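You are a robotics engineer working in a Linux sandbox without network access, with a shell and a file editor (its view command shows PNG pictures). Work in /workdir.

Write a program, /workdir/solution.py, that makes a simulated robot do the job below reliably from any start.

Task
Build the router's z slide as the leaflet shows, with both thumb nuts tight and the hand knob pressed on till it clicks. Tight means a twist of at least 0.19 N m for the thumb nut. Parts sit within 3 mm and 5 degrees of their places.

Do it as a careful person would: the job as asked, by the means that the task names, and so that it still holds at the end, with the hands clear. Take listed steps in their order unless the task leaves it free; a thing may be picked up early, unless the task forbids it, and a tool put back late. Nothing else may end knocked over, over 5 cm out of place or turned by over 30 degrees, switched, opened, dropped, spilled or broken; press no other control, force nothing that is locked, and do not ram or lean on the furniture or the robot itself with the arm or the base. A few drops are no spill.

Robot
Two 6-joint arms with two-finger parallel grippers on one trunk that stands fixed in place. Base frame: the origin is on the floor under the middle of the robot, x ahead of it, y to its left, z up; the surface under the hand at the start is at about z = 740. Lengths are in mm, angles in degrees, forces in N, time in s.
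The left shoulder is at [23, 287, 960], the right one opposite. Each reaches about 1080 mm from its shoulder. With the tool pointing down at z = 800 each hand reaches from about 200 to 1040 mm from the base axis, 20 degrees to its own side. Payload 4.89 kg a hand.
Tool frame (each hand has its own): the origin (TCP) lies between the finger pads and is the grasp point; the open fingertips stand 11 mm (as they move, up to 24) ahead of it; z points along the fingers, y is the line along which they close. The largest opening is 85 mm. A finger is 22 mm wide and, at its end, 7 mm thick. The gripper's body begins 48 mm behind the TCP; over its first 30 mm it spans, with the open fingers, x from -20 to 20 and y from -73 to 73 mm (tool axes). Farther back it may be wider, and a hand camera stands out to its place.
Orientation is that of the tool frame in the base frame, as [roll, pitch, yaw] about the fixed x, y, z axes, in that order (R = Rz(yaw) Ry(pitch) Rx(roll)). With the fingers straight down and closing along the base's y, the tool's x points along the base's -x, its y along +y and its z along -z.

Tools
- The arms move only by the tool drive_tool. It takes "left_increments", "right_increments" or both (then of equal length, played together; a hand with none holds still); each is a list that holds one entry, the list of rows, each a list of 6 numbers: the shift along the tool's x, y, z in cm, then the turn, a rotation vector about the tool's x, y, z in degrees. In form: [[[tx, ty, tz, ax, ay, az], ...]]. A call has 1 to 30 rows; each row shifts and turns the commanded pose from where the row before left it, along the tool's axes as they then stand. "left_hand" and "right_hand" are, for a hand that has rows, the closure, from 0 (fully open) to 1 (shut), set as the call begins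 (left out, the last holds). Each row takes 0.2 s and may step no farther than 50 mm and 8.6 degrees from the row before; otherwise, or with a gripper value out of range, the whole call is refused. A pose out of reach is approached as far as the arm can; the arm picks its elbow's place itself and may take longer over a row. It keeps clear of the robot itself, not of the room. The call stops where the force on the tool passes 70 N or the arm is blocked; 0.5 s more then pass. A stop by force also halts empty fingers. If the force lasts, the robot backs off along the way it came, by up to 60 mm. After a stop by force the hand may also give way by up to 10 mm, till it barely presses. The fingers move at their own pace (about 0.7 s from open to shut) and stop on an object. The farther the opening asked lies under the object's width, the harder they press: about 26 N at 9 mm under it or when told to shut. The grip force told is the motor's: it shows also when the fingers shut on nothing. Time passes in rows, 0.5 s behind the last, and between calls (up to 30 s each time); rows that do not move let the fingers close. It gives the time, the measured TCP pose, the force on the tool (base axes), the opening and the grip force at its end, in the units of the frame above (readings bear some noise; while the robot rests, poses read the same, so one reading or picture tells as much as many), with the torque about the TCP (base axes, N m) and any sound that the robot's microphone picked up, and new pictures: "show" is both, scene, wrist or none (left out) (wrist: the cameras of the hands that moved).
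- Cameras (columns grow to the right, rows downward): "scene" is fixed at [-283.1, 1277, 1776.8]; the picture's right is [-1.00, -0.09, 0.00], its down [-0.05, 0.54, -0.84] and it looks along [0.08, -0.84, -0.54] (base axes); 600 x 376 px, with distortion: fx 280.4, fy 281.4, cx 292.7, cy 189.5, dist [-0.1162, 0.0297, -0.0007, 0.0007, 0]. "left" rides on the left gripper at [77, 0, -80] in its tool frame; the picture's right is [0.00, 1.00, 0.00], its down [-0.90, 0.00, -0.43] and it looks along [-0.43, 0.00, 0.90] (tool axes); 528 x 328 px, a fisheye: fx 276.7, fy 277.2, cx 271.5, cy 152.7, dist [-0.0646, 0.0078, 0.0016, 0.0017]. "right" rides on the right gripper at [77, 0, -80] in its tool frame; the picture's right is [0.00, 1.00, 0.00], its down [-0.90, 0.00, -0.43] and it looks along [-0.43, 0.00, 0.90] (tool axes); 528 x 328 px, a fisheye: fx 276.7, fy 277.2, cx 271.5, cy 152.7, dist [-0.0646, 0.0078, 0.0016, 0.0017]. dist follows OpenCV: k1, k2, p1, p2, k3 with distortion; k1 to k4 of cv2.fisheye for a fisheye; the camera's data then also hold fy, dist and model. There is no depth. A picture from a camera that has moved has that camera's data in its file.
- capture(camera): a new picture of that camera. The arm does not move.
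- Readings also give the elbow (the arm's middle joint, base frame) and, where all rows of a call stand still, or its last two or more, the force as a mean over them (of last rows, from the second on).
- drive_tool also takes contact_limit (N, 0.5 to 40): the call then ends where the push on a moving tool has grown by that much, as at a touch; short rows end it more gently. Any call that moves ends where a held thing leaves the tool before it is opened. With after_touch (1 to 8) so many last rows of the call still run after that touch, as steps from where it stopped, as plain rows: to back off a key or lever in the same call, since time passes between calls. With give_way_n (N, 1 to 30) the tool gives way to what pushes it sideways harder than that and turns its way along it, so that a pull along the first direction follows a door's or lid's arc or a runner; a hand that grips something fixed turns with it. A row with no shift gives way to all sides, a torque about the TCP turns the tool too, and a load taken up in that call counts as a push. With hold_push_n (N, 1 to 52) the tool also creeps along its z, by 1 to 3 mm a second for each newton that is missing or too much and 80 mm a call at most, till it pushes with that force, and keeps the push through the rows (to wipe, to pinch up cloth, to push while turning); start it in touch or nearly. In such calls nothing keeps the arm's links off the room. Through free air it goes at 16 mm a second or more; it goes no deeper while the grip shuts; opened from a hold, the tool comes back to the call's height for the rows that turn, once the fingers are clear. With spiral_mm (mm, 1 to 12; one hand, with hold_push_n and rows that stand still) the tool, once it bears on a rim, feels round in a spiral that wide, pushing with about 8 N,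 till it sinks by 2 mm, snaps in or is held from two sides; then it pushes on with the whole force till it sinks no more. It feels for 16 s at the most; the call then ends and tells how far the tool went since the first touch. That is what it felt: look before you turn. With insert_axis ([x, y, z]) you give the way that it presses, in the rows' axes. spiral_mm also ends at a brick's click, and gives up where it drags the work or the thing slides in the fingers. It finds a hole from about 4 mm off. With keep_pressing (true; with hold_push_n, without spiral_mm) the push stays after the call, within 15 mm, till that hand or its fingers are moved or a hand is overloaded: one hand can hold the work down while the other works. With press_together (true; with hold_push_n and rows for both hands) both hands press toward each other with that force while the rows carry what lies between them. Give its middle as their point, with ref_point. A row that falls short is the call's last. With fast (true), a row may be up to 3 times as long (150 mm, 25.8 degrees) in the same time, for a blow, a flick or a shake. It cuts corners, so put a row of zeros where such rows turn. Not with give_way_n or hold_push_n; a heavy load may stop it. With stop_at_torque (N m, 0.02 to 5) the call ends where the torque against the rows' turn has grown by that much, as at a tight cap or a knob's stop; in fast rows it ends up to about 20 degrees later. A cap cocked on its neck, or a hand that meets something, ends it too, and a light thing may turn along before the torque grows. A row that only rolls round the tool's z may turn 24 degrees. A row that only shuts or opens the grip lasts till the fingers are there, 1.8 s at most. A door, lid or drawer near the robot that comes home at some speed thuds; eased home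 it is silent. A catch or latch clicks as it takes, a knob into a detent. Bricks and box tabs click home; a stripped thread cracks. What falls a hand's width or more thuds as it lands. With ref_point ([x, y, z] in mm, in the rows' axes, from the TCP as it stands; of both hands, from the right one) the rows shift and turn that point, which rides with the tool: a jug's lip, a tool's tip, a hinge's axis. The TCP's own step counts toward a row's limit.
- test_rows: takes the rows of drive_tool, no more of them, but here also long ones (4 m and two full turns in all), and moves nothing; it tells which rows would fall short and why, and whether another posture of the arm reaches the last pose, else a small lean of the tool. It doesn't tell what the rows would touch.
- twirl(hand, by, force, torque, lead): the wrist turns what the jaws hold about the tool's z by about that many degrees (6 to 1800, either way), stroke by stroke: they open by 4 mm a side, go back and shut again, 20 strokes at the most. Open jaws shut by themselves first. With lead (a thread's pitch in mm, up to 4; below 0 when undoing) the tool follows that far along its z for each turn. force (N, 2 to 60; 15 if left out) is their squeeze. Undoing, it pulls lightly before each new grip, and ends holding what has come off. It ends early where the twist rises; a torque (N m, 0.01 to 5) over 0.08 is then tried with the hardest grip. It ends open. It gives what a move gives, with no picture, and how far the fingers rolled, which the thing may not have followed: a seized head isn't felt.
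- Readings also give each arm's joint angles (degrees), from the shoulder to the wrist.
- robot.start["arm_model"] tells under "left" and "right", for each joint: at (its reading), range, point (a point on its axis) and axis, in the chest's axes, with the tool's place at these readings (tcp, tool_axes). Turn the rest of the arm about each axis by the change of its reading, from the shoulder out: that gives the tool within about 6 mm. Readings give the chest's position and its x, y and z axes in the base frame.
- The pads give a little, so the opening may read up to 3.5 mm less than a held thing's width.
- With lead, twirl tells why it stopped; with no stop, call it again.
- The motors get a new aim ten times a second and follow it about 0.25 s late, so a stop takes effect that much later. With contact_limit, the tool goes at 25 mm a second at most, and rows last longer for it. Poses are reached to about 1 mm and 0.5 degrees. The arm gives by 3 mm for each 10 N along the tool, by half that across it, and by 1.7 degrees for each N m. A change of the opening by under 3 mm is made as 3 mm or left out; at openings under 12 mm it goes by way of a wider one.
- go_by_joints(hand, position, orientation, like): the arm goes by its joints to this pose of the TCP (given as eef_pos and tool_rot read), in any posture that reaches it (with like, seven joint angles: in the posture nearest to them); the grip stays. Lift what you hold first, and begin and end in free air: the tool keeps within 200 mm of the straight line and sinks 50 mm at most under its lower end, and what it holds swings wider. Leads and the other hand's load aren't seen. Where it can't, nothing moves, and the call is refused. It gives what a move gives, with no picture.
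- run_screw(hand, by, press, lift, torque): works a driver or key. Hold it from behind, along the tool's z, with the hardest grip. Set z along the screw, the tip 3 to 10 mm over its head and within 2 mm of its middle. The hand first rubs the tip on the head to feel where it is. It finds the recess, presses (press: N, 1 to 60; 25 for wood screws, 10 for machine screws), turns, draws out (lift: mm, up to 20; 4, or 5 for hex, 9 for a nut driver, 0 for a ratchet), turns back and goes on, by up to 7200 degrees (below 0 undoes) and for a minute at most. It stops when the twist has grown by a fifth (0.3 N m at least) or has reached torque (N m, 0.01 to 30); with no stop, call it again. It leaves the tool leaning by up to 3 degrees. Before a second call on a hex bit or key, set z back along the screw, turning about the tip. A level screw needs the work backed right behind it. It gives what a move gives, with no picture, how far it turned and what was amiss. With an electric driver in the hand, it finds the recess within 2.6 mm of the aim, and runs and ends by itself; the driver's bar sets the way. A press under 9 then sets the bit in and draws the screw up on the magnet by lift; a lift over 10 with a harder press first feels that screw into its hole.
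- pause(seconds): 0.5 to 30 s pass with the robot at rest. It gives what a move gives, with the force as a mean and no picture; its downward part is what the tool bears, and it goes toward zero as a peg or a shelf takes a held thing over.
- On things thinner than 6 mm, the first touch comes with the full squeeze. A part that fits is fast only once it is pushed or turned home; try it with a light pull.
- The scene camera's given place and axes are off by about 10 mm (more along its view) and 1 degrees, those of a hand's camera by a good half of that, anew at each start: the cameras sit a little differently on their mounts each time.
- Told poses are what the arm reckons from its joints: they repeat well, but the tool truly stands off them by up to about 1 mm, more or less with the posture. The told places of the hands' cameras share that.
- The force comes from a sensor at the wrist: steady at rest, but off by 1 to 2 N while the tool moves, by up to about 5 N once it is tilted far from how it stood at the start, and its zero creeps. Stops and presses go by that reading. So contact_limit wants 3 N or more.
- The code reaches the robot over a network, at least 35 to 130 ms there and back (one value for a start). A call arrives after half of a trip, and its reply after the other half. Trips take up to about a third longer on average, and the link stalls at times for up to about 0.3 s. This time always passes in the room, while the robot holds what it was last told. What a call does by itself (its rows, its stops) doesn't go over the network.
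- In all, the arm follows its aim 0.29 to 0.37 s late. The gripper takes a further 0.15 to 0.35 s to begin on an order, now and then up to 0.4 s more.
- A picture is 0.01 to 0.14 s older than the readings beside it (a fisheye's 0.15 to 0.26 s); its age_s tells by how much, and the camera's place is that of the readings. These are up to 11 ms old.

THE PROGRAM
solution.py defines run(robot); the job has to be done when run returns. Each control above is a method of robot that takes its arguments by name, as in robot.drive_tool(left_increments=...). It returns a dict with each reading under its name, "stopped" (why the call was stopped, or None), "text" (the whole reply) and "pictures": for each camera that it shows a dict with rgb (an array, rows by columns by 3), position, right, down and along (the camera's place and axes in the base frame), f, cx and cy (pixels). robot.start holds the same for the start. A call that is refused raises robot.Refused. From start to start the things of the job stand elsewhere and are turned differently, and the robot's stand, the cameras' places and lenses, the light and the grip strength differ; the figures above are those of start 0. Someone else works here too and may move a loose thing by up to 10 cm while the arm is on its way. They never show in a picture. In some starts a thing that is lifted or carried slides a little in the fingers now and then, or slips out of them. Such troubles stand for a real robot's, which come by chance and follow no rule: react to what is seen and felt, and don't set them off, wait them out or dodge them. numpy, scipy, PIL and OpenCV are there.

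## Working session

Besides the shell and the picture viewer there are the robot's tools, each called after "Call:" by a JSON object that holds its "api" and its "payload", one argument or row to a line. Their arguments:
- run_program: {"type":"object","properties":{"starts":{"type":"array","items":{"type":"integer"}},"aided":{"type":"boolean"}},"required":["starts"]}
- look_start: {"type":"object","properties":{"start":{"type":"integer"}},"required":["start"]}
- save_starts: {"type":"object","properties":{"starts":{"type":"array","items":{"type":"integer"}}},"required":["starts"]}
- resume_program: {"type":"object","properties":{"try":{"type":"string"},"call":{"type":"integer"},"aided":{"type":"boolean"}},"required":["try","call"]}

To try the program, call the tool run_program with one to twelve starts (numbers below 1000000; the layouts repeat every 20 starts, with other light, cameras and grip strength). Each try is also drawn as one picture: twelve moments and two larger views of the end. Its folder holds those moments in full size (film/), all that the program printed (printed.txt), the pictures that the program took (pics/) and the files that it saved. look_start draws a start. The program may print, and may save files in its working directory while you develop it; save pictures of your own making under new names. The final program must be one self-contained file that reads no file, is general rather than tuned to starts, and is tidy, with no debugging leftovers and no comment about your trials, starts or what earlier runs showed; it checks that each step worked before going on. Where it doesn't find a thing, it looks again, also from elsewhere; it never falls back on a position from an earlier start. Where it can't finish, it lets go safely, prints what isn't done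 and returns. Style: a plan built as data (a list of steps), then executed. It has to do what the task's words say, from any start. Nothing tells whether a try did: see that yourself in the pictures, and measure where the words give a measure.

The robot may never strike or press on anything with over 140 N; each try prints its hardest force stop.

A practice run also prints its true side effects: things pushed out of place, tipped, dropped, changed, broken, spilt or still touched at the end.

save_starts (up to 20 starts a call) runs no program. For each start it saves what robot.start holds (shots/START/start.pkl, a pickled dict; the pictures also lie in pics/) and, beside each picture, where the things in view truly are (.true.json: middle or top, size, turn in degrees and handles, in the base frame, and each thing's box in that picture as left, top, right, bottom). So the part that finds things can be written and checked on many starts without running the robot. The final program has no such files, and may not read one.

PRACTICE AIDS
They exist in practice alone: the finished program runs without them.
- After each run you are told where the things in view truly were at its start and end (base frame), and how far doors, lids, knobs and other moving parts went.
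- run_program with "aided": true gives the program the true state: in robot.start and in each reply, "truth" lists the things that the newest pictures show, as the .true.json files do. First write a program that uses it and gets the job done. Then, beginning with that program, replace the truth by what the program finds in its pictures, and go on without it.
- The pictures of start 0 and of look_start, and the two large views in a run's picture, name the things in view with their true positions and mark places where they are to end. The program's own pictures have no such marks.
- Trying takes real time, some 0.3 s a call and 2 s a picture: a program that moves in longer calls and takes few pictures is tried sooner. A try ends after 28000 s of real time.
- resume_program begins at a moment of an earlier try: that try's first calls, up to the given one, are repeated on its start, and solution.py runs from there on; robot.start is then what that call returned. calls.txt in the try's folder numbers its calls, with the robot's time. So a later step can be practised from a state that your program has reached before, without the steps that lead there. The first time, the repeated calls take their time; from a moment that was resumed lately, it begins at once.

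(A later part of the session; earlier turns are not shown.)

```bash
cd /workdir; cat src/c_1view.py
```

```text
# ---------------------------------------------------------------- pictures

BLUE_TABLE, WOOD, BRASS, RED, GREEN, BLUE, DARK, LIGHT = (1 << bit for bit in range(8))
STEEL = DARK | LIGHT
COLOURS = {"bearing": RED, "rod": STEEL, "buffer": DARK, "carriage": GREEN, "bush": BRASS | WOOD, "screw": STEEL,
           "bridge": STEEL, "nut": RED, "spacer": BLUE, "knob": STEEL,
           "base": WOOD, "rack": WOOD, "board": WOOD, "leaflet": LIGHT}


# Where only a piece of a thing has the colour that gives it away.
TELLTALES = {"bearing": (RED, [disc(20, -3.5, 3.5)]), "screw": (BRASS, SHAPES["screw"][1:]), "nut": (RED, SHAPES["nut"][1:])}

# Circles that show on the top (high) and the underside (low) of a thing.
MARKS = {
    "bearing": [disc(diameter, -3.5, 3.5) for diameter in (8.6, 12, 18)],
    "buffer": [disc(11, -5, 5)],
    "carriage": [disc(diameter, -14, 14, x) for diameter, x in ((16.5, -34), (11, 0), (16.5, 34))],
    "bush": [disc(10.8, -17.5, 17.5)],
    "bridge": [disc(diameter, -7, 7, side * x) for diameter, x in ((10.8, 34), (7.3, 62)) for side in (-1, 1)],
    "nut": [disc(6.5, -7.5, 7.5)],
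    "spacer": [disc(9, -5, 5)],
    "knob": [disc(25, None, 10), disc(8, -10, None)],
    "base": [disc(23.5, None, 34), disc(11.2, None, 34, y=-34), disc(11.2, None, 34, y=34)],
}


def tints(rgb):
    """Brightness, redness and blueness, on a scale on which shadows and gleams change only the first."""
    logs = np.log(cv2.GaussianBlur(rgb, (0, 0), 0.8) + 6)
    return logs[..., 1], logs[..., 0] - logs[..., 1], logs[..., 2] - logs[..., 1]


def colour_classes(rgb):
    """Sorts the pixels by how their colour differs from that of the blue table."""
    light, red, blue = tints(rgb)
    bluish = (blue - red > 0.12) & (np.abs(blue + red + 0.05) < 0.12) & (light > np.log(45))
    if bluish.sum() < 500:
        return np.zeros(light.shape, np.uint8)
    bluish &= blue - red > np.percentile((blue - red)[bluish], 85) - 0.08
    light, red, blue = (channel - np.median(channel[bluish]) for channel in (light, red, blue))
    tests = [(red + blue > 0.18) & (red > 0.3), (blue - red > 0.3) & (blue > 0.08), (red + blue < -0.16) & (red < 0.04),
             blue < -0.63, blue < -0.27, (red - blue > 0.12) & (light < -0.5) | (light < -1.1), red - blue > 0.15]
    return np.select(tests, [RED, BLUE, GREEN, BRASS, WOOD, DARK, LIGHT], BLUE_TABLE).astype(np.uint8)


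class View:
    """A picture from a hand's fisheye camera."""

    def __init__(self, picture, arm):
        self.arm, self.tool, self.opening = arm, (arm.pos, arm.rot), arm.opening
        self.rgb = np.asarray(picture["rgb"], np.float32)
        self.focus = np.array([picture["f"], picture["fy"]])
        self.centre = np.array([picture["cx"], picture["cy"]])
        self.bend = np.r_[np.asarray(picture["dist"])[3::-1], 1]
        axes = np.array([picture["right"], picture["down"], picture["along"]], float).T
        self.told = np.array(picture["position"], float), Rotation.from_matrix(axes).as_matrix()
        self.classes = colour_classes(self.rgb)
        light, red, blue = tints(self.rgb)
        self.matt = np.dstack([20 * light, 200 * (blue - red), 50 * (blue + red)])
        self.set_mount(arm.mount)
        self.find_blind_spots()

    def set_mount(self, mount):
        """Corrects the told place of the camera by a shift and a turn in its own axes."""
        pos, rot = self.told
        self.mount = mount
        self.eye = pos + rot @ mount[:3]
        self.axes = rot @ Rotation.from_rotvec(mount[3:], degrees=True).as_matrix()

    def project(self, points):
        local = (points - self.eye) @ self.axes
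        off = np.hypot(local[..., 0], local[..., 1]) + 1e-9
        angle = np.minimum(np.arctan2(off, local[..., 2]), 1.6)
        return local[..., :2] * (angle * np.polyval(self.bend, angle ** 2) / off)[..., None] * self.focus + self.centre

    def paint(self, image, points, value, grow):
        corners = cv2.convexHull(np.round(self.project(points) * 16).astype(np.int32))
        cv2.fillConvexPoly(image, corners, value, shift=4)
        cv2.polylines(image, [corners], True, value, 2 * grow, shift=4)

    def find_blind_spots(self):
        """Marks where the picture shows the fingers or the lens's rim."""
        rows, columns = np.indices(self.rgb.shape[:2])
        blind = (np.hypot(columns - self.centre[0], rows - self.centre[1]) > 265).astype(np.uint8)
        cloud, tip = hand_cloud(self.opening), tip_ahead(self.opening)
        for side, (front, back) in product((-1, 1), ((tip + 1, tip - 36), (tip - 33, -49))):
            piece = cloud[(cloud[:, 1] * side > self.opening / 2 - 1) & (cloud[:, 2] < front) & (cloud[:, 2] > back)]
            self.paint(blind, self.tool[0] + piece @ self.tool[1].T, 1, 1)
        blind[0] = blind[-14:] = blind[:, [0, -1]] = 1
        self.blind = blind > 0

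    def index(self, points):
        pixels = np.clip(np.round(self.project(points)), 0, np.array(self.rgb.shape[1::-1]) - 1).astype(int)
        return pixels[..., 1], pixels[..., 0]

    def known_layer(self, things):
        """For each pixel: how high the known thing is that covers it, and whether that explains its colour."""
        tops = np.zeros(self.classes.shape, np.float32)
        allowed = np.zeros_like(self.classes)
        for thing in things:
            for number, hull in enumerate(thing.hulls):
                cover = np.zeros_like(allowed)
                self.paint(cover, hull, 1, 1)
                np.maximum(tops, cover * hull[:, 2].max(), out=tops)
                light = number == 0 and thing.kind in FIXTURES or thing.kind == "base" or thing.is_standing_shaft
                steel = LIGHT if thing.kind == "bearing" and thing.fitted else STEEL
                allowed |= cover * np.uint8(WOOD | LIGHT if light else steel | COLOURS[thing.kind])
        return tops, (self.classes & allowed) > 0

    def find_edges(self, points, tangents, reach, gleams):
        """Finds the expected edges. Those of a gleaming thing are told by their tint, where that is clear."""
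        found, normals, strength = self.search(self.rgb, points, tangents, reach)
        if gleams:
            by_tint, _, clearness = self.search(self.matt, points, tangents, reach)
            clear = clearness > 0.9
            found[clear], strength[clear] = by_tint[clear], np.maximum(strength, clearness)[clear]
        return found, normals, strength

    def search(self, image, points, tangents, reach):
        """Looks across each expected edge for the change of colour. Returns pixels, normals and strengths."""
        pixels = self.project(points)
        along = self.project(points + 0.1 * tangents) - pixels
        along /= np.linalg.norm(along, axis=1, keepdims=True) + 1e-9
        normals = along[:, ::-1] * [-1, 1]
        offsets = np.arange(-reach - 1, reach + 1.01, 0.25)
        profile = 0
        for beside in (-1, 0, 1):
            grid = ((pixels + beside * along)[:, None] + offsets[:, None] * normals[:, None]).astype(np.float32)
            profile = profile + cv2.remap(image, grid[..., 0], grid[..., 1], cv2.INTER_CUBIC) / 3
        slope = 4 * np.linalg.norm(ndimage.gaussian_filter1d(profile, 2, axis=1, order=1, mode="nearest"), axis=2)
        before, peak, after = slope[:, 3:-5], slope[:, 4:-4], slope[:, 5:-3]
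        worth = np.where((peak >= before) & (peak >= after), peak, 0) * np.exp(-(offsets[4:-4] / reach) ** 2)
        best = np.arange(len(points)), worth.argmax(1)
        bump = np.clip(0.5 * (before - after)[best] / ((before - 2 * peak + after)[best] - 1e-6), -1, 1)
        found = pixels + (offsets[4:-4][best[1]] + 0.25 * bump)[:, None] * normals
        return found, normals, np.clip((peak[best] - 2) / 8, 0, 1) * (worth[best] > 0)


# ---------------------------------------------------------------- fitting shapes to edges

def edge_lines(solid, eye):
    """Points and tangents along those edges of a solid that are turned to the eye."""
    eye = eye - [solid.x, solid.y, 0]
    if solid.radius:
        count = int(10 + 2 * solid.radius)
        angles = np.arange(count) * 2 * np.pi / count
        normals = np.c_[np.cos(angles), np.sin(angles)]
        ring = solid.radius * normals
    else:
        ring, normals = [], []
        for normal in np.array([[1, 0], [-1, 0], [0, 1], [0, -1]]):
            half = np.array([solid.half_x, solid.half_y])
            length = half @ np.abs(normal[::-1]) - 4
            for share in np.linspace(-1, 1, int(length / 3) + 2):
                ring.append(normal * half + share * length * normal[::-1])
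                normals.append(normal)
        ring, normals = np.array(ring), np.array(normals)
    facing = ((eye[:2] - ring) * normals).sum(1) / np.linalg.norm(eye)
    lines = []
    for z, side in ((solid.high, 1), (solid.low, -1)):
        if z is not None:
            seen = (facing > 0.12) | (side * (eye[2] - z) > 0)
            lines.append(np.c_[ring, np.full(len(ring), z), -normals[:, 1], normals[:, 0], 0 * facing][seen])
    distance = np.hypot(*eye[:2])
    if solid.radius and None not in solid and distance > max(1.5 * solid.radius, 0.15 * abs(eye[2])):
        heights = np.linspace(solid.low, solid.high, int((solid.high - solid.low) / 4) + 3)[1:-1]
        for side in (-1, 1):
            x, y = solid.radius * about_z(heading(eye) + side * np.degrees(np.arccos(solid.radius / distance)))[:2, 0]
            lines.append([[x, y, z, 0, 0, 1] for z in heights])
    return np.vstack(lines + [np.zeros((0, 6))]) + [solid.x, solid.y, 0, 0, 0, 0]


def hidden(points, eye, things):
    """Which of the points lie behind one of the things."""
    ways = (eye - points) / np.linalg.norm(eye - points, axis=1, keepdims=True)
    samples = points[:, None] + np.r_[1.5:8:1.5, 9:150:4][:, None] * ways[:, None]
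    low, high = samples.min((0, 1)), samples.max((0, 1))
    covered = np.zeros(len(points), bool)
    for thing in things:
        local = (samples - thing.pos) @ thing.rot
        for solid, hull in zip(SHAPES[thing.kind], thing.hulls):
            if (hull.max(0) > low).all() and (hull.min(0) < high).all():
                covered |= (depth_in(solid, local) > 0.25).any(1)
    return covered


def visible_edges(thing, view, others):
    """The edges of the thing that the view shows: points and tangents in the thing's frame."""
    eye = (view.eye - thing.pos) @ thing.rot
    lines = [edge_lines(solid, eye) for solid in SHAPES[thing.kind]]
    for mark in MARKS.get(thing.kind, []):
        face = mark._replace(low=None) if eye[2] > 0 else mark._replace(high=None)
        if abs(eye[2]) > thing.half_height + 0.2 * np.linalg.norm(eye) * (thing.kind != "base"):
            lines.append(edge_lines(face, eye))
    lines = np.vstack(lines)
    points = thing.at(lines[:, :3])
    lines = lines[~view.blind[view.index(points)] & ~hidden(points, view.eye, [thing, *others])]
    return lines[:, :3], lines[:, 3:]


def fit_edges(thing, views, leeway, others=(), reaches=(4, 3, 2, 1.5), axes=np.eye(3), calibrate=False):
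    """Moves the thing till its edges lie on those in the views. Returns it and how well it fits (0 to 1).

    leeway tells by how much it may be off: three shifts and three turns in the given axes.
    With calibrate, the mount of the views' camera is fitted along with it.
    """
    spread = np.r_[leeway, [8, 8, 12, 1, 1, 1] if calibrate else []] + 1e-3
    first = np.r_[np.zeros(6), views[0].arm.mount if calibrate else []]

    def posed(values):
        if calibrate:
            for view in views:
                view.set_mount(values[6:])
        turn = Rotation.from_rotvec(axes @ values[3:6], degrees=True).as_matrix()
        return Thing(thing.kind, thing.pos + axes @ values[:3], turn @ thing.rot)

    def misses(values):
        moved = posed(values)
        return np.concatenate([((view.project(moved.at(points)) - found) * normals).sum(1)
                               for view, points, found, normals, _ in seen])

    values, gleams = first, thing.kind in SHAFTS and not thing.is_standing_shaft
    for reach in reaches:
        moved, seen = posed(values), []
        for view in views:
            points, tangents = visible_edges(moved, view, others)
            if len(points):
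                seen.append((view, points, *view.find_edges(moved.at(points), tangents @ moved.rot.T, reach, gleams)))
        if not seen:
            return thing, 0.0
        strength = np.concatenate([entry[4] for entry in seen])
        miss = misses(values)
        slopes = np.array([misses(values + 0.01 * unit) - miss for unit in np.eye(len(values))]).T / 0.01
        change = np.zeros(len(values))
        for _ in range(6):
            weights = strength / (1 + ((miss + slopes @ change) * 3 / reach) ** 2) ** 2
            change = -np.linalg.solve(slopes.T * weights @ slopes + np.diag(spread ** -2.0),
                                      slopes.T * weights @ miss + values / spread ** 2)
        values = values + change
    quality = (strength * np.exp(-misses(values) ** 2 / 0.8)).sum() / (len(strength) + 5)
    return posed(values), float(quality)


def colour_match(thing, views, others=()):
    """The share of the thing that has its colour in the views. Upright steel faces mirror what is under them.

    The brass of the screw is so thin that some of it always blurs into other colours.
    """
    colours, solids = TELLTALES.get(thing.kind, (COLOURS[thing.kind], SHAPES[thing.kind]))
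    if thing.kind == "rod" and thing.is_standing_shaft:
        colours |= WOOD
    points = np.vstack([outline(grown(solid, -solid.radius / 4 or -4, -0.3 - (solid.high - solid.low) / 50)) for solid in solids])
    if thing.kind == "bridge":
        heights = thing.at(points)[:, 2]
        points = points[heights > heights.max() - 9]
    hits = []
    for view in views:
        facing = points[:, 2] * ((view.eye - thing.pos) @ thing.rot[:, 2]) > 0
        spots = thing.at(points[facing] if thing.kind == "bearing" else points)
        index = view.index(spots[~hidden(spots, view.eye, others)])
        hits += list((view.classes[index] & colours > 0)[~view.blind[index]])
    return min(sum(hits) / (len(hits) + 2) * (1.4 if thing.kind == "screw" else 1), 1)


# ---------------------------------------------------------------- finding things by colour

FIXTURES = ("board", "base", "rack")
SYMMETRIC = ("bearing", "rod", "buffer", "spacer", "carriage")
TILT_WHEN_LYING = {"bush": 83, "screw": 94.5}
RACK_HOLES = (-55, 0, 55)

# merit: how well the thing's edges and colours agree with the pictures, from 0 to 1.
Sighting = namedtuple("Sighting", "merit thing")


def clear_of_leaflet(points, known):
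    """Which of the points lie before the leaflet or well beside it."""
    clear = np.ones(points.shape[:-1], bool)
    for thing in known:
        if thing.kind == "leaflet":
            local = (points - thing.pos) @ thing.rot
            clear &= (local[..., 0] < 8) | (np.abs(local[..., 1]) > 230)
    return clear


class Map:
    """What a set of views shows over a rectangle of the table, at any height."""

    def __init__(self, views, known, middle, half, cell):
        self.views, self.cell = views, cell
        steps = [np.arange(-extent, extent + 0.1, cell) + centre for centre, extent in zip(middle, half)]
        self.grid = np.stack(np.meshgrid(*steps, indexing="ij"), -1)
        relief = Relief([thing for thing in known if thing.kind in FIXTURES or thing.fitted], 0)
        relief.map = cv2.morphologyEx(relief.map, cv2.MORPH_OPEN, np.ones((25, 25)))
        self.ground = relief.under(self.grid)
        self.open = clear_of_leaflet(np.dstack([self.grid, self.ground]), known)
        self.weights = [np.float32(250 / np.linalg.norm(np.dstack([self.grid, self.ground]) - view.eye, axis=2)) ** 3
                        for view in views]
        self.pixels = {}
        self.layers = [view.known_layer(known) for view in views]

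    def explain(self, thing):
        """Takes one more thing as known."""
        for view, (tops, explained) in zip(self.views, self.layers):
            more_tops, more_explained = view.known_layer([thing])
            np.maximum(tops, more_tops, out=tops)
            explained |= more_explained

    def pixels_at(self, height):
        """For each view, the pixel that shows each cell at this height. The last few heights are kept."""
        if height not in self.pixels:
            points = np.dstack([self.grid, self.ground + height])
            self.pixels = dict(list(self.pixels.items())[-4:])
            self.pixels[height] = [np.ravel_multi_index(view.index(points), view.blind.shape).astype(np.int32)
                                   for view in self.views]
        return self.pixels[height]

    def share(self, colours, height):
        """How many of the views show one of the colours at each cell, this high over the ground."""
        height = 2 * self.cell * round(height / 2 / self.cell)
        votes = total = 0
        for view, (tops, explained), index, weight in zip(self.views, self.layers, self.pixels_at(height), self.weights):
            match = view.classes & colours > 0
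            weight = weight * (~view.blind.take(index) & (tops.take(index) < self.ground + height + 10))
            votes = votes + weight * (match & ~explained).take(index)
            total = total + weight * np.where(match & explained, np.float32(0.3), np.float32(1)).take(index)
        return votes / (total + 0.04)

    def table_top(self):
        """The corners of the blue table top, as far as the map goes."""
        blue = cv2.erode((self.share(BLUE_TABLE, 0) > 0.7).astype(np.uint8), np.ones((7, 7)))
        return cv2.convexHull(self.grid[blue > 0].astype(np.float32))[:, 0]

    def distances(self, hulls, size):
        """How far each cell of a square lies from the hulls, which are told from its middle."""
        image = np.ones((2 * size + 1, 2 * size + 1), np.uint8)
        for hull in hulls:
            corners = cv2.convexHull(np.round((hull[:, 1::-1] / self.cell + size) * 16).astype(np.int32))
            cv2.fillConvexPoly(image, corners, 0, shift=4)
        return cv2.distanceTransform(image, cv2.DIST_L2, 3) * self.cell

    def template(self, thing):
        """The heights at which a thing is widest, and a kernel of where its colour is and is not."""
        hulls = thing.hulls
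        levels = max(hulls, key=lambda hull: np.ptp(hull[:, 0]) * np.ptp(hull[:, 1]))[:, 2]
        heights = (levels.min(), levels.max()) if thing.tilt % 180 < 1 else (levels.mean(),)
        if thing.kind in FIXTURES or not thing.is_round and thing.tilt > 45:
            heights = (levels.max(),)
        if thing.kind == "leaflet":
            heights, hulls = (6,), [thing.at(outline(block(16, 420, 0, 0, x=12)))]
        size = int((max(np.abs(hull[:, :2]).max() for hull in hulls) + 12) / self.cell)
        offsets = (np.moveaxis(np.indices((2 * size + 1,) * 2), 0, -1) - size) * self.cell
        away = self.distances(hulls, size)
        inside, around = away == 0, (away > 1.5) & (away < 8)
        if thing.kind == "bearing" and thing.tilt < 45:
            radius = np.linalg.norm(offsets, axis=2)
            heights, inside, around = heights[1:], np.abs(radius - 7.5) < 1.6, (radius < 3.5) | (np.abs(radius - 13) < 2)
        if thing.kind == "base":
            from_block = self.distances(hulls[1:2], size)
            inside, around = inside & (from_block > 8), around | (from_block == 0)
        if thing.kind == "leaflet":
            around = (away > 4) & (away < 20) & (offsets @ thing.rot[:2, 0] < 20)
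        return heights, (inside / inside.sum() - around / around.sum()).astype(np.float32)

    def scores(self, stances, within):
        """How well a thing in each stance would explain the colours, at each cell within a polygon."""
        allowed = np.zeros(self.ground.shape, np.uint8)
        cv2.fillConvexPoly(allowed, np.round((within - self.grid[0, 0])[:, ::-1] / self.cell).astype(np.int32), 1)
        shares, scores = {}, np.zeros((len(stances), *allowed.shape), np.float32)
        for stance, layer in zip(stances, scores):
            heights, kernel = self.template(stance)
            key = tuple(np.round(heights))
            if key not in shares:
                shares[key] = np.min([self.share(COLOURS[stance.kind], height) for height in key], 0)
            layer += (allowed & self.open) * cv2.filter2D(shares[key], -1, kernel, borderType=cv2.BORDER_REPLICATE)
        return scores

    def placed(self, stance, scores):
        """The best of the scores, and the stance moved to its cell."""
        cell = np.unravel_index(scores.argmax(), scores.shape)
        return float(scores[cell]), Thing(stance.kind, stance.pos + np.r_[self.grid[cell], self.ground[cell]], stance.rot)

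    def best(self, stances, within):
        scores = self.scores(stances, within)
        return max(map(self.placed, stances, scores), key=lambda found: found[0])

    def candidates(self, stances, within, count, least=0.3):
        """The likeliest places of a thing; for each, its likeliest stances there."""
        scores = self.scores(stances, within)
        for _ in range(count):
            score, thing = self.placed(stances[0], scores.max(0))
            if score < least:
                return
            distance = np.linalg.norm(self.grid - thing.pos[:2], axis=2)
            near, best = distance < 20, {}
            for stance, layer in zip(stances, scores):
                found = self.placed(stance, layer * near)
                turn = heading(stance.rot[:, 2]) % 360 // 180 if 45 < stance.tilt < 135 else 0
                key = round(stance.tilt), round(stance.pos[2]), turn
                best[key] = max(best.get(key, found), found, key=lambda entry: entry[0])
            yield [thing for other, thing in sorted(best.values(), key=lambda entry: -entry[0])[:7] if other > 0.4 * score]
            scores[:, distance < max(np.ptp(thing.points[:, :2], axis=0).max() / 2, 16)] = 0


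class Volume:
    """How much the views speak for a kind of part being at each point over the table."""

    CELL, SIZE = 3, (200, 280, 66)

    def __init__(self, views, known, table, kind):
        self.kind, self.relief = kind, Relief(known, 5)
        self.corner = np.r_[next(thing for thing in known if thing.kind == "base").pos[:2] - [300, 420], TABLE]
        grid = self.corner + self.CELL * np.moveaxis(np.indices((*self.SIZE[:2], 1))[..., 0], 0, -1)
        on_table = cv2.fillConvexPoly(np.zeros(self.SIZE[:2], np.uint8), np.int32((table - self.corner[:2])[:, ::-1] / self.CELL), 1) > 0
        on_table &= clear_of_leaflet(grid, known)
        colours, mirrored = COLOURS[kind] | BRASS * (kind == "screw"), WOOD * (COLOURS[kind] == STEEL)
        votes, total = np.zeros((2, *self.SIZE), np.float32)
        for view in views:
            tops, explained = view.known_layer(known)
            tops[view.blind] = np.inf
            backed = np.zeros_like(explained)
            backed[view.index(grid[on_table])] = True
            telling = (view.classes & colours > 0) & ndimage.binary_closing(backed, iterations=4) & ~explained
            says = np.where(view.classes & (colours | mirrored) > 0, telling, -1)
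            for level in range(self.SIZE[2]):
                points = grid + [0, 0, self.CELL * level]
                index = view.index(points)
                weight = (tops[index] < points[..., 2] + 10) * (250 / np.linalg.norm(points - view.eye, axis=2)) ** 2
                votes[..., level] += weight * says[index]
                total[..., level] += weight
        self.evidence = np.pad((on_table[..., None] * votes / (total + 1))[1:-1, 1:-1, 1:-1], 1, constant_values=-1)

    def at(self, points):
        cells = np.clip(np.round((points - self.corner) / self.CELL).astype(int), 0, np.array(self.SIZE) - 1)
        return self.evidence[cells[..., 0], cells[..., 1], cells[..., 2]]

    def guesses(self, count):
        """The likeliest poses of the part, in any attitude: many are drawn, and the best are varied further."""
        chance = np.random.default_rng(0)
        inside, around = (chance.permutation(np.vstack([outline(grown(solid, by, by / 2)) for solid in SHAPES[self.kind]]))[:80] for by in (-2, 6))
        inside *= np.linspace([1, 1, 0], [1, 1, 1], len(inside)) ** 0.5 if self.kind in SHAFTS else 1

        def scores(places, turns):
            body, skin = (places[:, None] + points @ turns.inv().as_matrix() for points in (inside, around))
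            afloat = (body[..., 2] - self.relief.under(body)).min(1)
            return self.at(body).mean(1) - 0.3 * self.at(skin).mean(1) - np.clip(afloat - 6, 0, None) / 40

        odds = np.clip(ndimage.uniform_filter(self.evidence, 2), 0, None).astype(float).ravel() ** 2 + 1e-12
        seeds = np.unravel_index(chance.choice(len(odds), 30000, p=odds / odds.sum()), self.SIZE)
        usual = Rotation.from_matrix([stance.rot for stance in stances(self.kind)])
        turns = Rotation.concatenate([usual[chance.choice(len(usual), 10000)], Rotation.from_euler("z", np.arange(10000.0)[:, None]),
                                      Rotation.from_quat(chance.normal(size=(10000, 4)))])
        places = self.corner + self.CELL * np.transpose(seeds) - turns.apply(chance.choice(inside, 30000))
        best = np.argsort(-scores(places, turns))[:300]
        for spread in (8, 6, 5, 4, 3, 2, 1.5, 1):
            noise = chance.normal(0, spread, (2, len(best), 30, 3)) * (np.arange(30) > 0)[:, None]
            parents = np.repeat(best, 30)
            places = places[parents] + 0.6 * noise[0].reshape(-1, 3)
            turns = Rotation.from_rotvec(noise[1].reshape(-1, 3), degrees=True) * turns[parents]
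            merits = scores(places, turns)
            best = merits.reshape(-1, 30).argmax(1) + 30 * np.arange(len(best))
        found = []
        for number in best[np.argsort(-merits[best])]:
            if len(found) < count and all(np.linalg.norm(places[number] - other.pos) > 25 for other in found):
                found.append(Thing(self.kind, places[number], turns[number].as_matrix()))
                found[-1].rot = top_up(found[-1])
        return found


def top_up(part):
    """The part's axes. Of two like ends, the one that is higher or nearer to the robot counts as its top."""
    return part.rot * [1, -1, -1] if part.kind in SYMMETRIC and part.rot[2, 2] < 0.5 * part.rot[0, 2] else part.rot


def square(middle, half):
    return np.asarray(middle)[:2] + np.array([[-1, -1], [1, -1], [1, 1], [-1, 1]]) * half


def resting(kind, yaw=0.0, tilt=0.0, roll=0.0, lift=0.0):
    """A thing at the origin that lies on a level ground, its axis tilted towards the yaw."""
    thing = Thing(kind, np.zeros(3), Rotation.from_euler("xyz", [roll, tilt, yaw], degrees=True).as_matrix())
    thing.pos[2] = lift - thing.points[:, 2].min()
    return thing


def stances(kind):
    """The ways in which a loose part can lie."""
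    if kind in ("carriage", "bridge"):
        ways = [(0, 0), (0, 90)] + [(90, 0)] * (kind == "carriage")
        return [resting(kind, yaw, tilt, roll) for tilt, roll in ways for yaw in range(0, 180, 6)]
    lying = [resting(kind, yaw, TILT_WHEN_LYING.get(kind, 90))
             for yaw in range(0, 180 if kind in SYMMETRIC else 360, 5 if kind in SHAFTS else 30)]
    if kind == "screw":
        return lying
    if kind == "bearing":
        return [resting(kind, lift=lift) for lift in (0, 4, 8)] + lying
    return [resting(kind)] + [resting(kind, 0, 180)] * (kind not in SYMMETRIC) + lying
```

```bash
cd /workdir; cat src/c_2find.py; cat dev/L.sh; cat res.sh
```

```text
def in_rack(kind, rack, y):
    return Thing(kind, rack.at([0, y, SHAFTS[kind]]), np.eye(3))


def near(thing, others):
    return [other for other in others if np.linalg.norm((other.pos - thing.pos)[:2]) < 260]


def best_views(thing, views, others, count):
    """Those of the views that show the thing best."""
    points = thing.points[::7]

    def worth(view):
        seen = ~view.blind[view.index(points)] & ~hidden(points, view.eye, others)
        return seen.mean() / np.linalg.norm(view.eye - thing.pos) ** 2

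    return sorted(views, key=worth)[-count:]


def spin_of(thing):
    """The leeway of a thing's turn about the vertical, where that shows at all."""
    return 0 if thing.is_round and not 8 < thing.tilt < 172 else 15


def plausibility(thing, others):
    """1, or less as the thing would lie deep in the table or in another. An upright one may stand in a hole."""
    depth = TABLE - thing.points[:, 2].min()
    for other in others:
        solids = SHAPES[other.kind][:1 if other.kind == "board" else None] * (other.kind != "leaflet")
        if thing.is_standing_shaft:
            solids = solids[2:] * (other.kind == "base")
        elif thing.tilt <= 20:
            solids = solids[:1] * (other.kind in FIXTURES)
        local = (thing.points - other.pos) @ other.rot
        depth = max([depth] + [depth_in(solid, local).max() for solid in solids])
    return 1 - 0.1 * np.clip(depth - 1.5, 0, 4)


def propped(thing):
    """The thing with one side lifted, as where it has come to lie on something."""
    along = heading(thing.rot[:, 2 if thing.is_round else 0])
    sideways = [] if thing.kind in SHAFTS else product((90, 270), (20,))
    for yaw, angle in [*product((0, 180), (7, 14, 22)), *sideways] if thing.is_long else product(range(0, 360, 60), (20,)):
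        turn = Rotation.from_rotvec(angle * about_z(along + yaw)[:, 1], degrees=True).as_matrix()
        leaning = Thing(thing.kind, thing.pos.copy(), turn @ thing.rot)
        leaning.pos[2] += thing.points[:, 2].min() - leaning.points[:, 2].min()
        yield leaning


def settle(guess, views, others, thorough=False):
    """Fits a part to the views, first as it would rest on a level ground, then as it may lean."""
    others = near(guess, others)
    views = best_views(guess, views, others, 4 + thorough)
    thing, quality = fit_edges(guess, views, [4, 4, 0.1, 0, 0, spin_of(guess)], others, (6, 4, 3, 2, 1.5))
    quality *= plausibility(thing, others)
    starts = [thing] if guess.kind in ("bearing", *SHAFTS) or quality < 0.5 else []
    if thorough and starts and not guess.is_standing_shaft:
        starts += propped(thing)
    to_beat = quality + 0.06
    for start in starts:
        leeway = [3, 3, 0.1 if guess.is_standing_shaft else 3, 8, 8, spin_of(guess)]
        leaning, better = fit_edges(start, views, leeway, others, (4, 3, 2, 2, 1.5, 1.5))
        better *= plausibility(leaning, others)
        if better > to_beat:
            thing, quality, to_beat = leaning, better, better
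    return Sighting(quality * colour_match(thing, views, others), thing)


def variants(rough):
    """The poses that a rough guess at a part may stand for."""
    kind, both_ways = rough.kind, [rough.rot, rough.rot * [1, -1, -1]][:1 + (rough.kind not in SYMMETRIC)]
    if kind in SHAFTS:
        return [Thing(kind, rough.at([0, 0, slide]), rot) for slide in (0, 8, -8, 16, -16) for rot in both_ways]
    if rough.is_round:
        return [Thing(kind, rough.pos, rot) for rot in both_ways + [stance.rot for stance in stances(kind)]]
    return [Thing(kind, rough.pos, rough.rot @ resting(kind, roll=roll).rot) for roll in range(0, 180, 30)]


def fit_freely(rough, views, others):
    """Fits a part that may have caught on something, at any height and in any attitude."""
    others = near(rough, others)
    views, lean, sightings = best_views(rough, views, others, 6), 5 * rough.is_long, []
    for guess in variants(rough):
        seen, _ = fit_edges(guess, views, [5, 5, 5, lean, lean, spin_of(guess)], others, (12, 9, 7, 5, 4, 3))
        seen, quality = fit_edges(seen, views, [3, 3, 3, 10, 10, spin_of(guess)], others, (4, 3, 2, 2, 1.5, 1.5))
        sightings.append(Sighting(0.9 * quality * plausibility(seen, others) * colour_match(seen, views, others), seen))
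    return best_of(sightings)


def sided(bridge, lead, views, others):
    """The bridge with its top on the side where the pocket shows. One that stands on edge is taken to be as supposed."""
    turned = Thing(bridge.kind, bridge.pos, bridge.rot * [1, -1, -1])
    if 40 < bridge.tilt < 140:
        return bridge if bridge.rot[:, 2] @ lead.rot[:, 2] > 0 else turned
    up, down = (bridge, turned) if bridge.tilt < 90 else (turned, bridge)
    _, quality = fit_edges(Thing("pocket", up.pos, up.rot), views, [0.5, 0.5, 0, 0, 0, 0], others, (2, 1.5))
    return up if quality > 0.25 else down


def best_of(sightings):
    return max(sightings, key=lambda sighting: sighting.merit, default=Sighting(0.0, None))


def in_jaws(held, own, beside, others):
    """How a part sits in the jaws, from the hand's own view and those from beside it.

    Views from much the same side tell only a large slide along their line of sight.
    """
    (tcp, tool), views = own.tool, [own, *beside]
    part = held.carried_by(tcp, tool)
    others = near(part, others)
    ray = (part.pos - own.eye) / np.linalg.norm(part.pos - own.eye)
    across = np.cross(tool[:, 1], ray)
    unmoved, _ = fit_edges(part, [own], [1, 0.3, 0, 0, 0.5, 0], others, (3, 2, 1.5), np.c_[across, np.cross(ray, across), ray])
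    sightings, pad = [], np.array([0, 0, 12.0])
    depths = [z for z in (-4, 0, 4, 9, 15, 22) if z < GRIPS[held.kind].depth]
    for x, z, turn in product((-5, 0, 5), depths, (-8, 0, 8) if held.is_long else (0,)):
        slid = held.seen_from(pad, np.eye(3)).carried_by(pad + [x, 0, z], Rotation.from_euler("y", turn, degrees=True).as_matrix())
        seen, quality = fit_edges(slid.carried_by(tcp, tool), views, [3, 0.4, 3, 0, 5, 0], others, (6, 4, 3, 2, 1.5), tool)
        likelihood = 1 - 0.01 * np.linalg.norm(seen.pos - part.pos)
        sightings.append(Sighting(likelihood * quality * colour_match(seen, views, others), seen))
    merit, seen = best_of(sightings)
    moved = np.linalg.norm(seen.at([0, 0, -seen.half_height]) - unmoved.at([0, 0, -seen.half_height]))
    is_clear = any(moved > 6 or ray @ (part.pos - view.eye) < 0.6 * np.linalg.norm(part.pos - view.eye) for view in beside)
    return (seen if merit > 0.25 and is_clear else unmoved).seen_from(tcp, tool)


def look_pose(target, distance, yaw, slant):
    """The pose of a hand whose camera looks at the target, slanted from the vertical."""
    axes = tool_axes(yaw, slant - 25.5)
    return np.r_[target - axes @ (CAMERA_AT + distance * np.array([-0.43, 0, 0.903])), yaw, slant - 25.5]


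# ---------------------------------------------------------------- looking

# Where the left hand looks (the right one mirrors it): x, y and z from the base; distance, yaw, slant.
TOUR = [(-140, 240, 0, 310, 0, 5), (90, 270, 0, 330, 0, 22), (90, 40, 0, 310, -45, 22), (-110, 0, 0, 300, 0, 10)]
CALIBRATION = [(0, 0, 50, 215, yaw, 22) for yaw in (60, 0, -60)]
ROUND_BASE = [(0, 30, 30, 230, -100, 25), (-20, 30, 30, 230, -20, 35), (30, 20, 30, 250, 0, -12)]
# How a look gives way where it must: farther off, flatter, turned.
DODGES = sorted(product((0, 25, 50, 90, 140), (0, 5, 10, 16, 23, 31, 40, -8, -16), (0, 15, -15, 30, -30, 50, -50, 75, -75, 110, -110)),
                key=lambda dodge: dodge[0] / 4 + abs(dodge[1]) + abs(dodge[2]) / 2)
SEARCH_ORDER = ("screw", "carriage", "bridge", "rod", "knob", "bush", "nut", "bearing", "spacer", "buffer")


class Eyes:
    """Takes pictures with the hands' cameras, and keeps the bench's list of things true to them."""

    def __init__(self, bench):
        self.bench = bench
        self.table = None
        self.doubtful = []
        self.wanted = Counter(step.part for step in PLAN)
        self.surveys = 0

    def look_at(self, arm, target, distance, yaw, slant, thing=None):
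        """A list with a view of the target, from as near to the wished place as the arm gets and the thing shows."""
        room, cloud = self.bench.room_for(arm), hand_cloud(85)
        poses = (look_pose(target, distance + farther, yaw + turn, slant + flatter) for farther, flatter, turn in DODGES)
        poses = (pose for pose in poses if arm.reaches(pose) and room.floor(pose, cloud, 14) + 14 < pose[2])
        if thing:
            poses = self.in_sight(thing, poses)
        for pose in islice(poses, 6):
            if self.bench.way(arm, pose, 85) is not None:
                try:
                    self.bench.travel(arm, pose, 85)
                    return [arm.look()]
                except Mishap as mishap:
                    print(f"On the way to look: {mishap}")
        return []

    def in_sight(self, thing, poses):
        """The same poses, but those last from which the thing is partly hidden."""
        top = thing.points[thing.points[:, 2] > thing.pos[2]][::3]
        others, worse = near(thing, self.bench.things(but=thing)), []
        for pose in poses:
            share = hidden(top, pose[:3] + tool_axes(*pose[3:]) @ CAMERA_AT, others).mean()
            if share < 0.2:
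                yield pose
            else:
                worse.append((round(share, 1), len(worse), pose))
        yield from (pose for *_, pose in sorted(worse))

    def look_round(self, arm, stops, shift=(0, 0, 0), turn=0):
        base = self.bench.fixtures["base"]
        return [view for x, y, z, distance, yaw, slant in stops
                for view in self.look_at(arm, base.at([x, y * arm.sign, z]) + shift, distance, yaw * arm.sign + turn, slant)]

    def arm_for(self, place):
        """The arm that is best placed to look there."""
        return min(self.bench.arms, key=lambda arm: abs(place[1] - 420 * arm.sign) - 100 * (not arm.is_home))

    # -- the first look

    def get_bearings(self, pictures):
        """Finds the fixtures, learns how the cameras sit on the hands, and finds the parts."""
        bench = self.bench
        views = [View(pictures[arm.side], arm) for arm in bench.arms]
        for x, y in ((540, 150), (680, 220), (440, 300)):
            for arm in bench.arms:
                bench.travel(arm, np.array([x, y * arm.sign, 1090, 0, 0.0]), 85)
                views.append(arm.look())
            if self.find_fixtures(views):
                break
        else:
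            raise Mishap("the base, the rack, the pegboard and the leaflet were not all found")
        bench.parts = [in_rack("screw", bench.fixtures["rack"], y) for y in RACK_HOLES]
        for arm in bench.arms:
            arm.skyline = Relief([*bench.things(), heap_on(bench.fixtures["base"])], 45)
        views = [view for arm in bench.arms for view in self.calibrate(arm)]
        bench.fixtures["base"] = Thing("base", np.mean([arm.base.pos for arm in bench.arms], 0), bench.arms[0].base.rot)
        self.find_fixtures(views, {"base": bench.fixtures["base"]})
        bench.parts = []
        self.sort_out(views)

    def find_fixtures(self, views, known=None):
        """Returns whether all of them were found."""
        fixtures = dict(known or {})
        for kind in (*FIXTURES, "leaflet"):
            if kind not in fixtures:
                within = square(fixtures["base"].pos, 290) if "base" in fixtures else square([750, 0], 450)
                plan = Map(views, list(fixtures.values()), within.mean(0), np.ptp(within, axis=0) / 2 + 150, 4)
                yaws = range(-39, 40, 3) if kind == "leaflet" else range(-88, 90, 4)
                score, fixtures[kind] = plan.best([resting(kind, yaw) for yaw in yaws], within)
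                if score < 0.28:
                    return False
                if known and kind != "leaflet":
                    fixtures[kind], _ = fit_edges(fixtures[kind], views, [5, 5, 0, 0, 0, 4], (), (6, 4, 3, 2))
        self.bench.fixtures = fixtures
        return True

    def calibrate(self, arm):
        """Fits the camera's mount and the base's place, as this arm reckons it, to views from all sides."""
        views = self.look_round(arm, TOUR)
        for turn in (0, 20, -20):
            views += self.look_round(arm, CALIBRATION, turn=turn)
            base = self.bench.fixtures["base"]
            plan = Map(views[-4:], [], base.pos[:2], (120, 170), 2)
            _, base = plan.best([resting("base", heading(base.rot[:, 0]) + yaw) for yaw in range(-10, 11, 2)], square(base.pos, 40))
            arm.base, quality = fit_edges(base, views[2:], [15, 15, 0, 0, 0, 4], (), (12, 12, 8, 8, 5, 5, 3, 2, 1.5), calibrate=True)
            if quality > 0.55:
                arm.mount = views[-1].mount
                for view in views:
                    view.set_mount(arm.mount)
                    view.find_blind_spots()
                return views
        raise Mishap(f"the {arm.side} camera does not show the base as it should be")

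    # -- loose parts

    def survey(self, extra=()):
        """Looks over the whole table again, each time from other places; and round the base, if a part is missed.

        extra names kinds of which one more is looked for, since a listed one may be something else.
        """
        self.wanted = Counter([*(step.part for step in PLAN), *extra])
        self.surveys += 1
        shift, turn = about_z(140 * self.surveys) @ [40, 0, 0], (0, 25, -25)[self.surveys % 3]
        arms = sorted(self.bench.arms, key=lambda arm: arm.is_home)
        views = [view for arm in arms for view in self.look_round(arm, TOUR, shift, turn)]
        if not views:
            raise Mishap("no hand can get to look over the table")
        self.sort_out(views)
        if any(map(self.missing, SEARCH_ORDER)):
            self.search(arms[::-1], turn / 2, views)

    def search(self, arms, turn, views):
        """Looks for missed parts from close round the base, and then in any attitude and at any height."""
        views = [view for arm in arms for view in self.look_round(arm, ROUND_BASE, turn=turn)] + views
        plan = self.sort_out(views)
        for kind in filter(self.missing, SEARCH_ORDER):
            known = self.bench.things()
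            guesses = Volume(views, known, self.table, kind).guesses(5)
            self.take_stock(plan, [[fit_freely(guess, views, known).thing] for guess in guesses], 0.3)

    def sort_out(self, views):
        """Renews the list of loose parts from the views: first where parts were or belong, then anywhere. Returns their map."""
        bench = self.bench
        former = bench.loose_parts
        homes = [in_rack(kind, bench.fixtures["rack"], y) for kind, y in product(SHAFTS, RACK_HOLES)]
        bench.parts, self.doubtful = [part for part in bench.parts if part.fitted], []
        plan = Map(views, bench.things(), bench.fixtures["base"].at([20, 0, 0])[:2], (320, 450), 2)
        if self.table is None:
            self.table = plan.table_top()
        for leads, least in ((former, 0.18), (homes, 0.3)):
            for kind in filter(self.missing, SEARCH_ORDER):
                self.take_stock(plan, [[part] for part in leads if part.kind == kind], least)
        for kind in filter(self.missing, SEARCH_ORDER):
            self.take_stock(plan, plan.candidates(stances(kind), self.table, self.missing(kind) + 3), 0.3)
        return plan

    def missing(self, kind):
        return max(self.wanted[kind] - sum(part.kind == kind for part in self.bench.parts), 0)

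    def take_stock(self, plan, places, least):
        """Lists the parts that the map's views show at the places, each of which is a list of guesses."""
        sightings = [best_of(settle(guess, plan.views, self.bench.things()) for guess in guesses) for guesses in places]
        for merit, part in sorted(sightings, key=lambda sighting: -sighting.merit):
            if merit > 0.12 and self.is_new(part):
                if merit > least and self.missing(part.kind):
                    self.bench.parts.append(part)
                    plan.explain(part)
                else:
                    self.doubtful.append(part)

    def is_new(self, part):
        return all(np.linalg.norm(part.pos - other.pos) > 12 for other in self.bench.parts)

    def each(self, kind, order):
        """Yields the loose parts of a kind, each after a close look at it."""
        leads = sorted(self.bench.loose_parts, key=order) + self.doubtful
        return filter(None, (self.check_on(lead) for lead in leads if lead.kind == kind))

    def check_on(self, lead):
        """Replaces a supposed part by what a close look shows. Returns that, or None."""
        merit, part = self.examine(lead)
        for things in (self.doubtful, self.bench.parts):
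            if lead in things:
                things.remove(lead)
        if merit < (0.3 if lead.kind in SHAFTS else 0.36) or not self.is_new(part):
            return None
        part.rot = top_up(part)
        self.bench.parts.append(part)
        return part

    def examine(self, lead):
        """Looks at a supposed part from three sides, and from more if it lies or is not clear."""
        arm, others = self.arm_for(lead.pos), self.bench.things(but=lead)
        distance, half = np.ptp(lead.points, axis=0).max() / 2 + np.array([150, 45])
        views, sighting = [], Sighting(0.0, None)
        for sides in (((50, 28), (0, 8), (-50, 28)), ((0, 45), (0, -12))):
            views += [view for yaw, slant in sides for view in self.look_at(arm, lead.pos, distance, yaw, slant, lead)]
            guesses = [lead]
            if views and not lead.is_standing_shaft:
                plan = Map(views, others, lead.pos[:2], (half, half), 1)
                guesses += sum(plan.candidates(stances(lead.kind), square(lead.pos, 30 if lead.is_long else 18), 1, least=0.15), [])
            sighting = best_of(settle(guess, views, others, thorough=True) for guess in guesses if views)
            if sighting.merit < 0.1 or lead.is_standing_shaft or sighting.merit > 0.45 and sighting.thing.tilt < 40:
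                break
        if 0.1 < sighting.merit < 0.4 and not lead.is_standing_shaft:
            sighting = best_of([sighting, fit_freely(sighting.thing, views, others)])
        if views and lead.kind == "bridge":
            return sighting._replace(thing=sided(sighting.thing, lead, views, others))
        return sighting

    def confirm(self, arm, part):
        """Looks at the part from just over it, and corrects its place for this arm."""
        views, others = [arm.look()], near(part, self.bench.things(but=part))
        seen, quality = fit_edges(part, views, [2, 2, 0, 0, 0, spin_of(part) / 10], others, (7, 5, 3, 2, 1.5))
        if quality * colour_match(seen, views, others) < 0.25 or np.linalg.norm(seen.pos - part.pos) > 5:
            raise Mishap(f"the {part.kind} is no longer where it was")
        part.pos, part.rot = seen.pos, seen.rot

    # -- parts in the hand and in their places

    def check_held(self, arm):
        """Looks with both cameras how the part sits in the jaws."""
        other = self.bench.other(arm)
        lines = (arm.pose[3] + turn for turn in ((70, -70) if arm.held.is_long else (0,)))
        yaw = np.clip(min(((line + 55 * other.sign + 90) % 180 - 90 for line in lines), key=abs), -55, 55) - 55 * other.sign
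        beside = self.look_at(other, arm.held.carried_by(arm.pos, arm.rot).pos, 250, yaw, 64)
        own = arm.look()
        self.bench.park(other)
        for view in beside:
            view.eye = view.eye + arm.base.pos - other.base.pos
        arm.held = in_jaws(arm.held, own, beside, arm.fingers + self.bench.things())

    def over_seat(self, step):
        """The step's part, if it is seen in its place or on the way down to it. A rod's height shows only roughly."""
        arm = self.arm_for(seated(step, self.bench.fixtures["base"]).pos)
        seat, views = seated(step, arm.base), []
        others, lowest = near(seat, self.bench.things()), -NUT_RUN * (step.then == "tighten")
        for yaw, slant, least in ((20, 45, 0.4), (-20, 45, 0.38), (0, 30, 0.35)):
            self.bench.parts.append(seat)
            views += self.look_at(arm, seat.pos, 200, yaw, slant)
            self.bench.parts.remove(seat)
            merit, part = Sighting(0, None)
            for above in np.arange(lowest, step.mouth + seat.half_height - step.seat + 2, 3):
                guess = seated(step, arm.base, above)
                if views and colour_match(guess, views, others) > 0.4:
                    seen, quality = fit_edges(guess, views, [1, 1, 1.5, 0, 0, spin_of(guess) / 10], others, (4, 3, 2, 1.5))
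                    merit, part = best_of([Sighting(merit, part), Sighting(quality * colour_match(seen, views, others), seen)])
            if merit > least and part.pos[2] > seat.pos[2] + lowest - 2:
                return seat if step.part == "rod" and part.pos[2] < seat.pos[2] + 10 else part
        return None

# L RUN_startN from to
L () { awk -v a=$2 -v b=${3:-$2} '/^[0-9]/{n=$1} n>=a && n<=b' /workdir/runs/$1/log.txt | sed 's/insert_axis=[^]]*]//; s/; the commanded pose.*//; s/approached as far as the arm can//; s/ drive//; s/contact_limit/cl/; s/stopped in row/row/; s/ n=[0-9]* ->//; s/\.[0-9]\([],]\)/\1/g' | cut -c1-${W:-185}; }
#!/bin/bash
cd /workdir; python3 dev/mkres.py $1 $2 ${3:-1} && ./build.sh log /tmp/res.py
```

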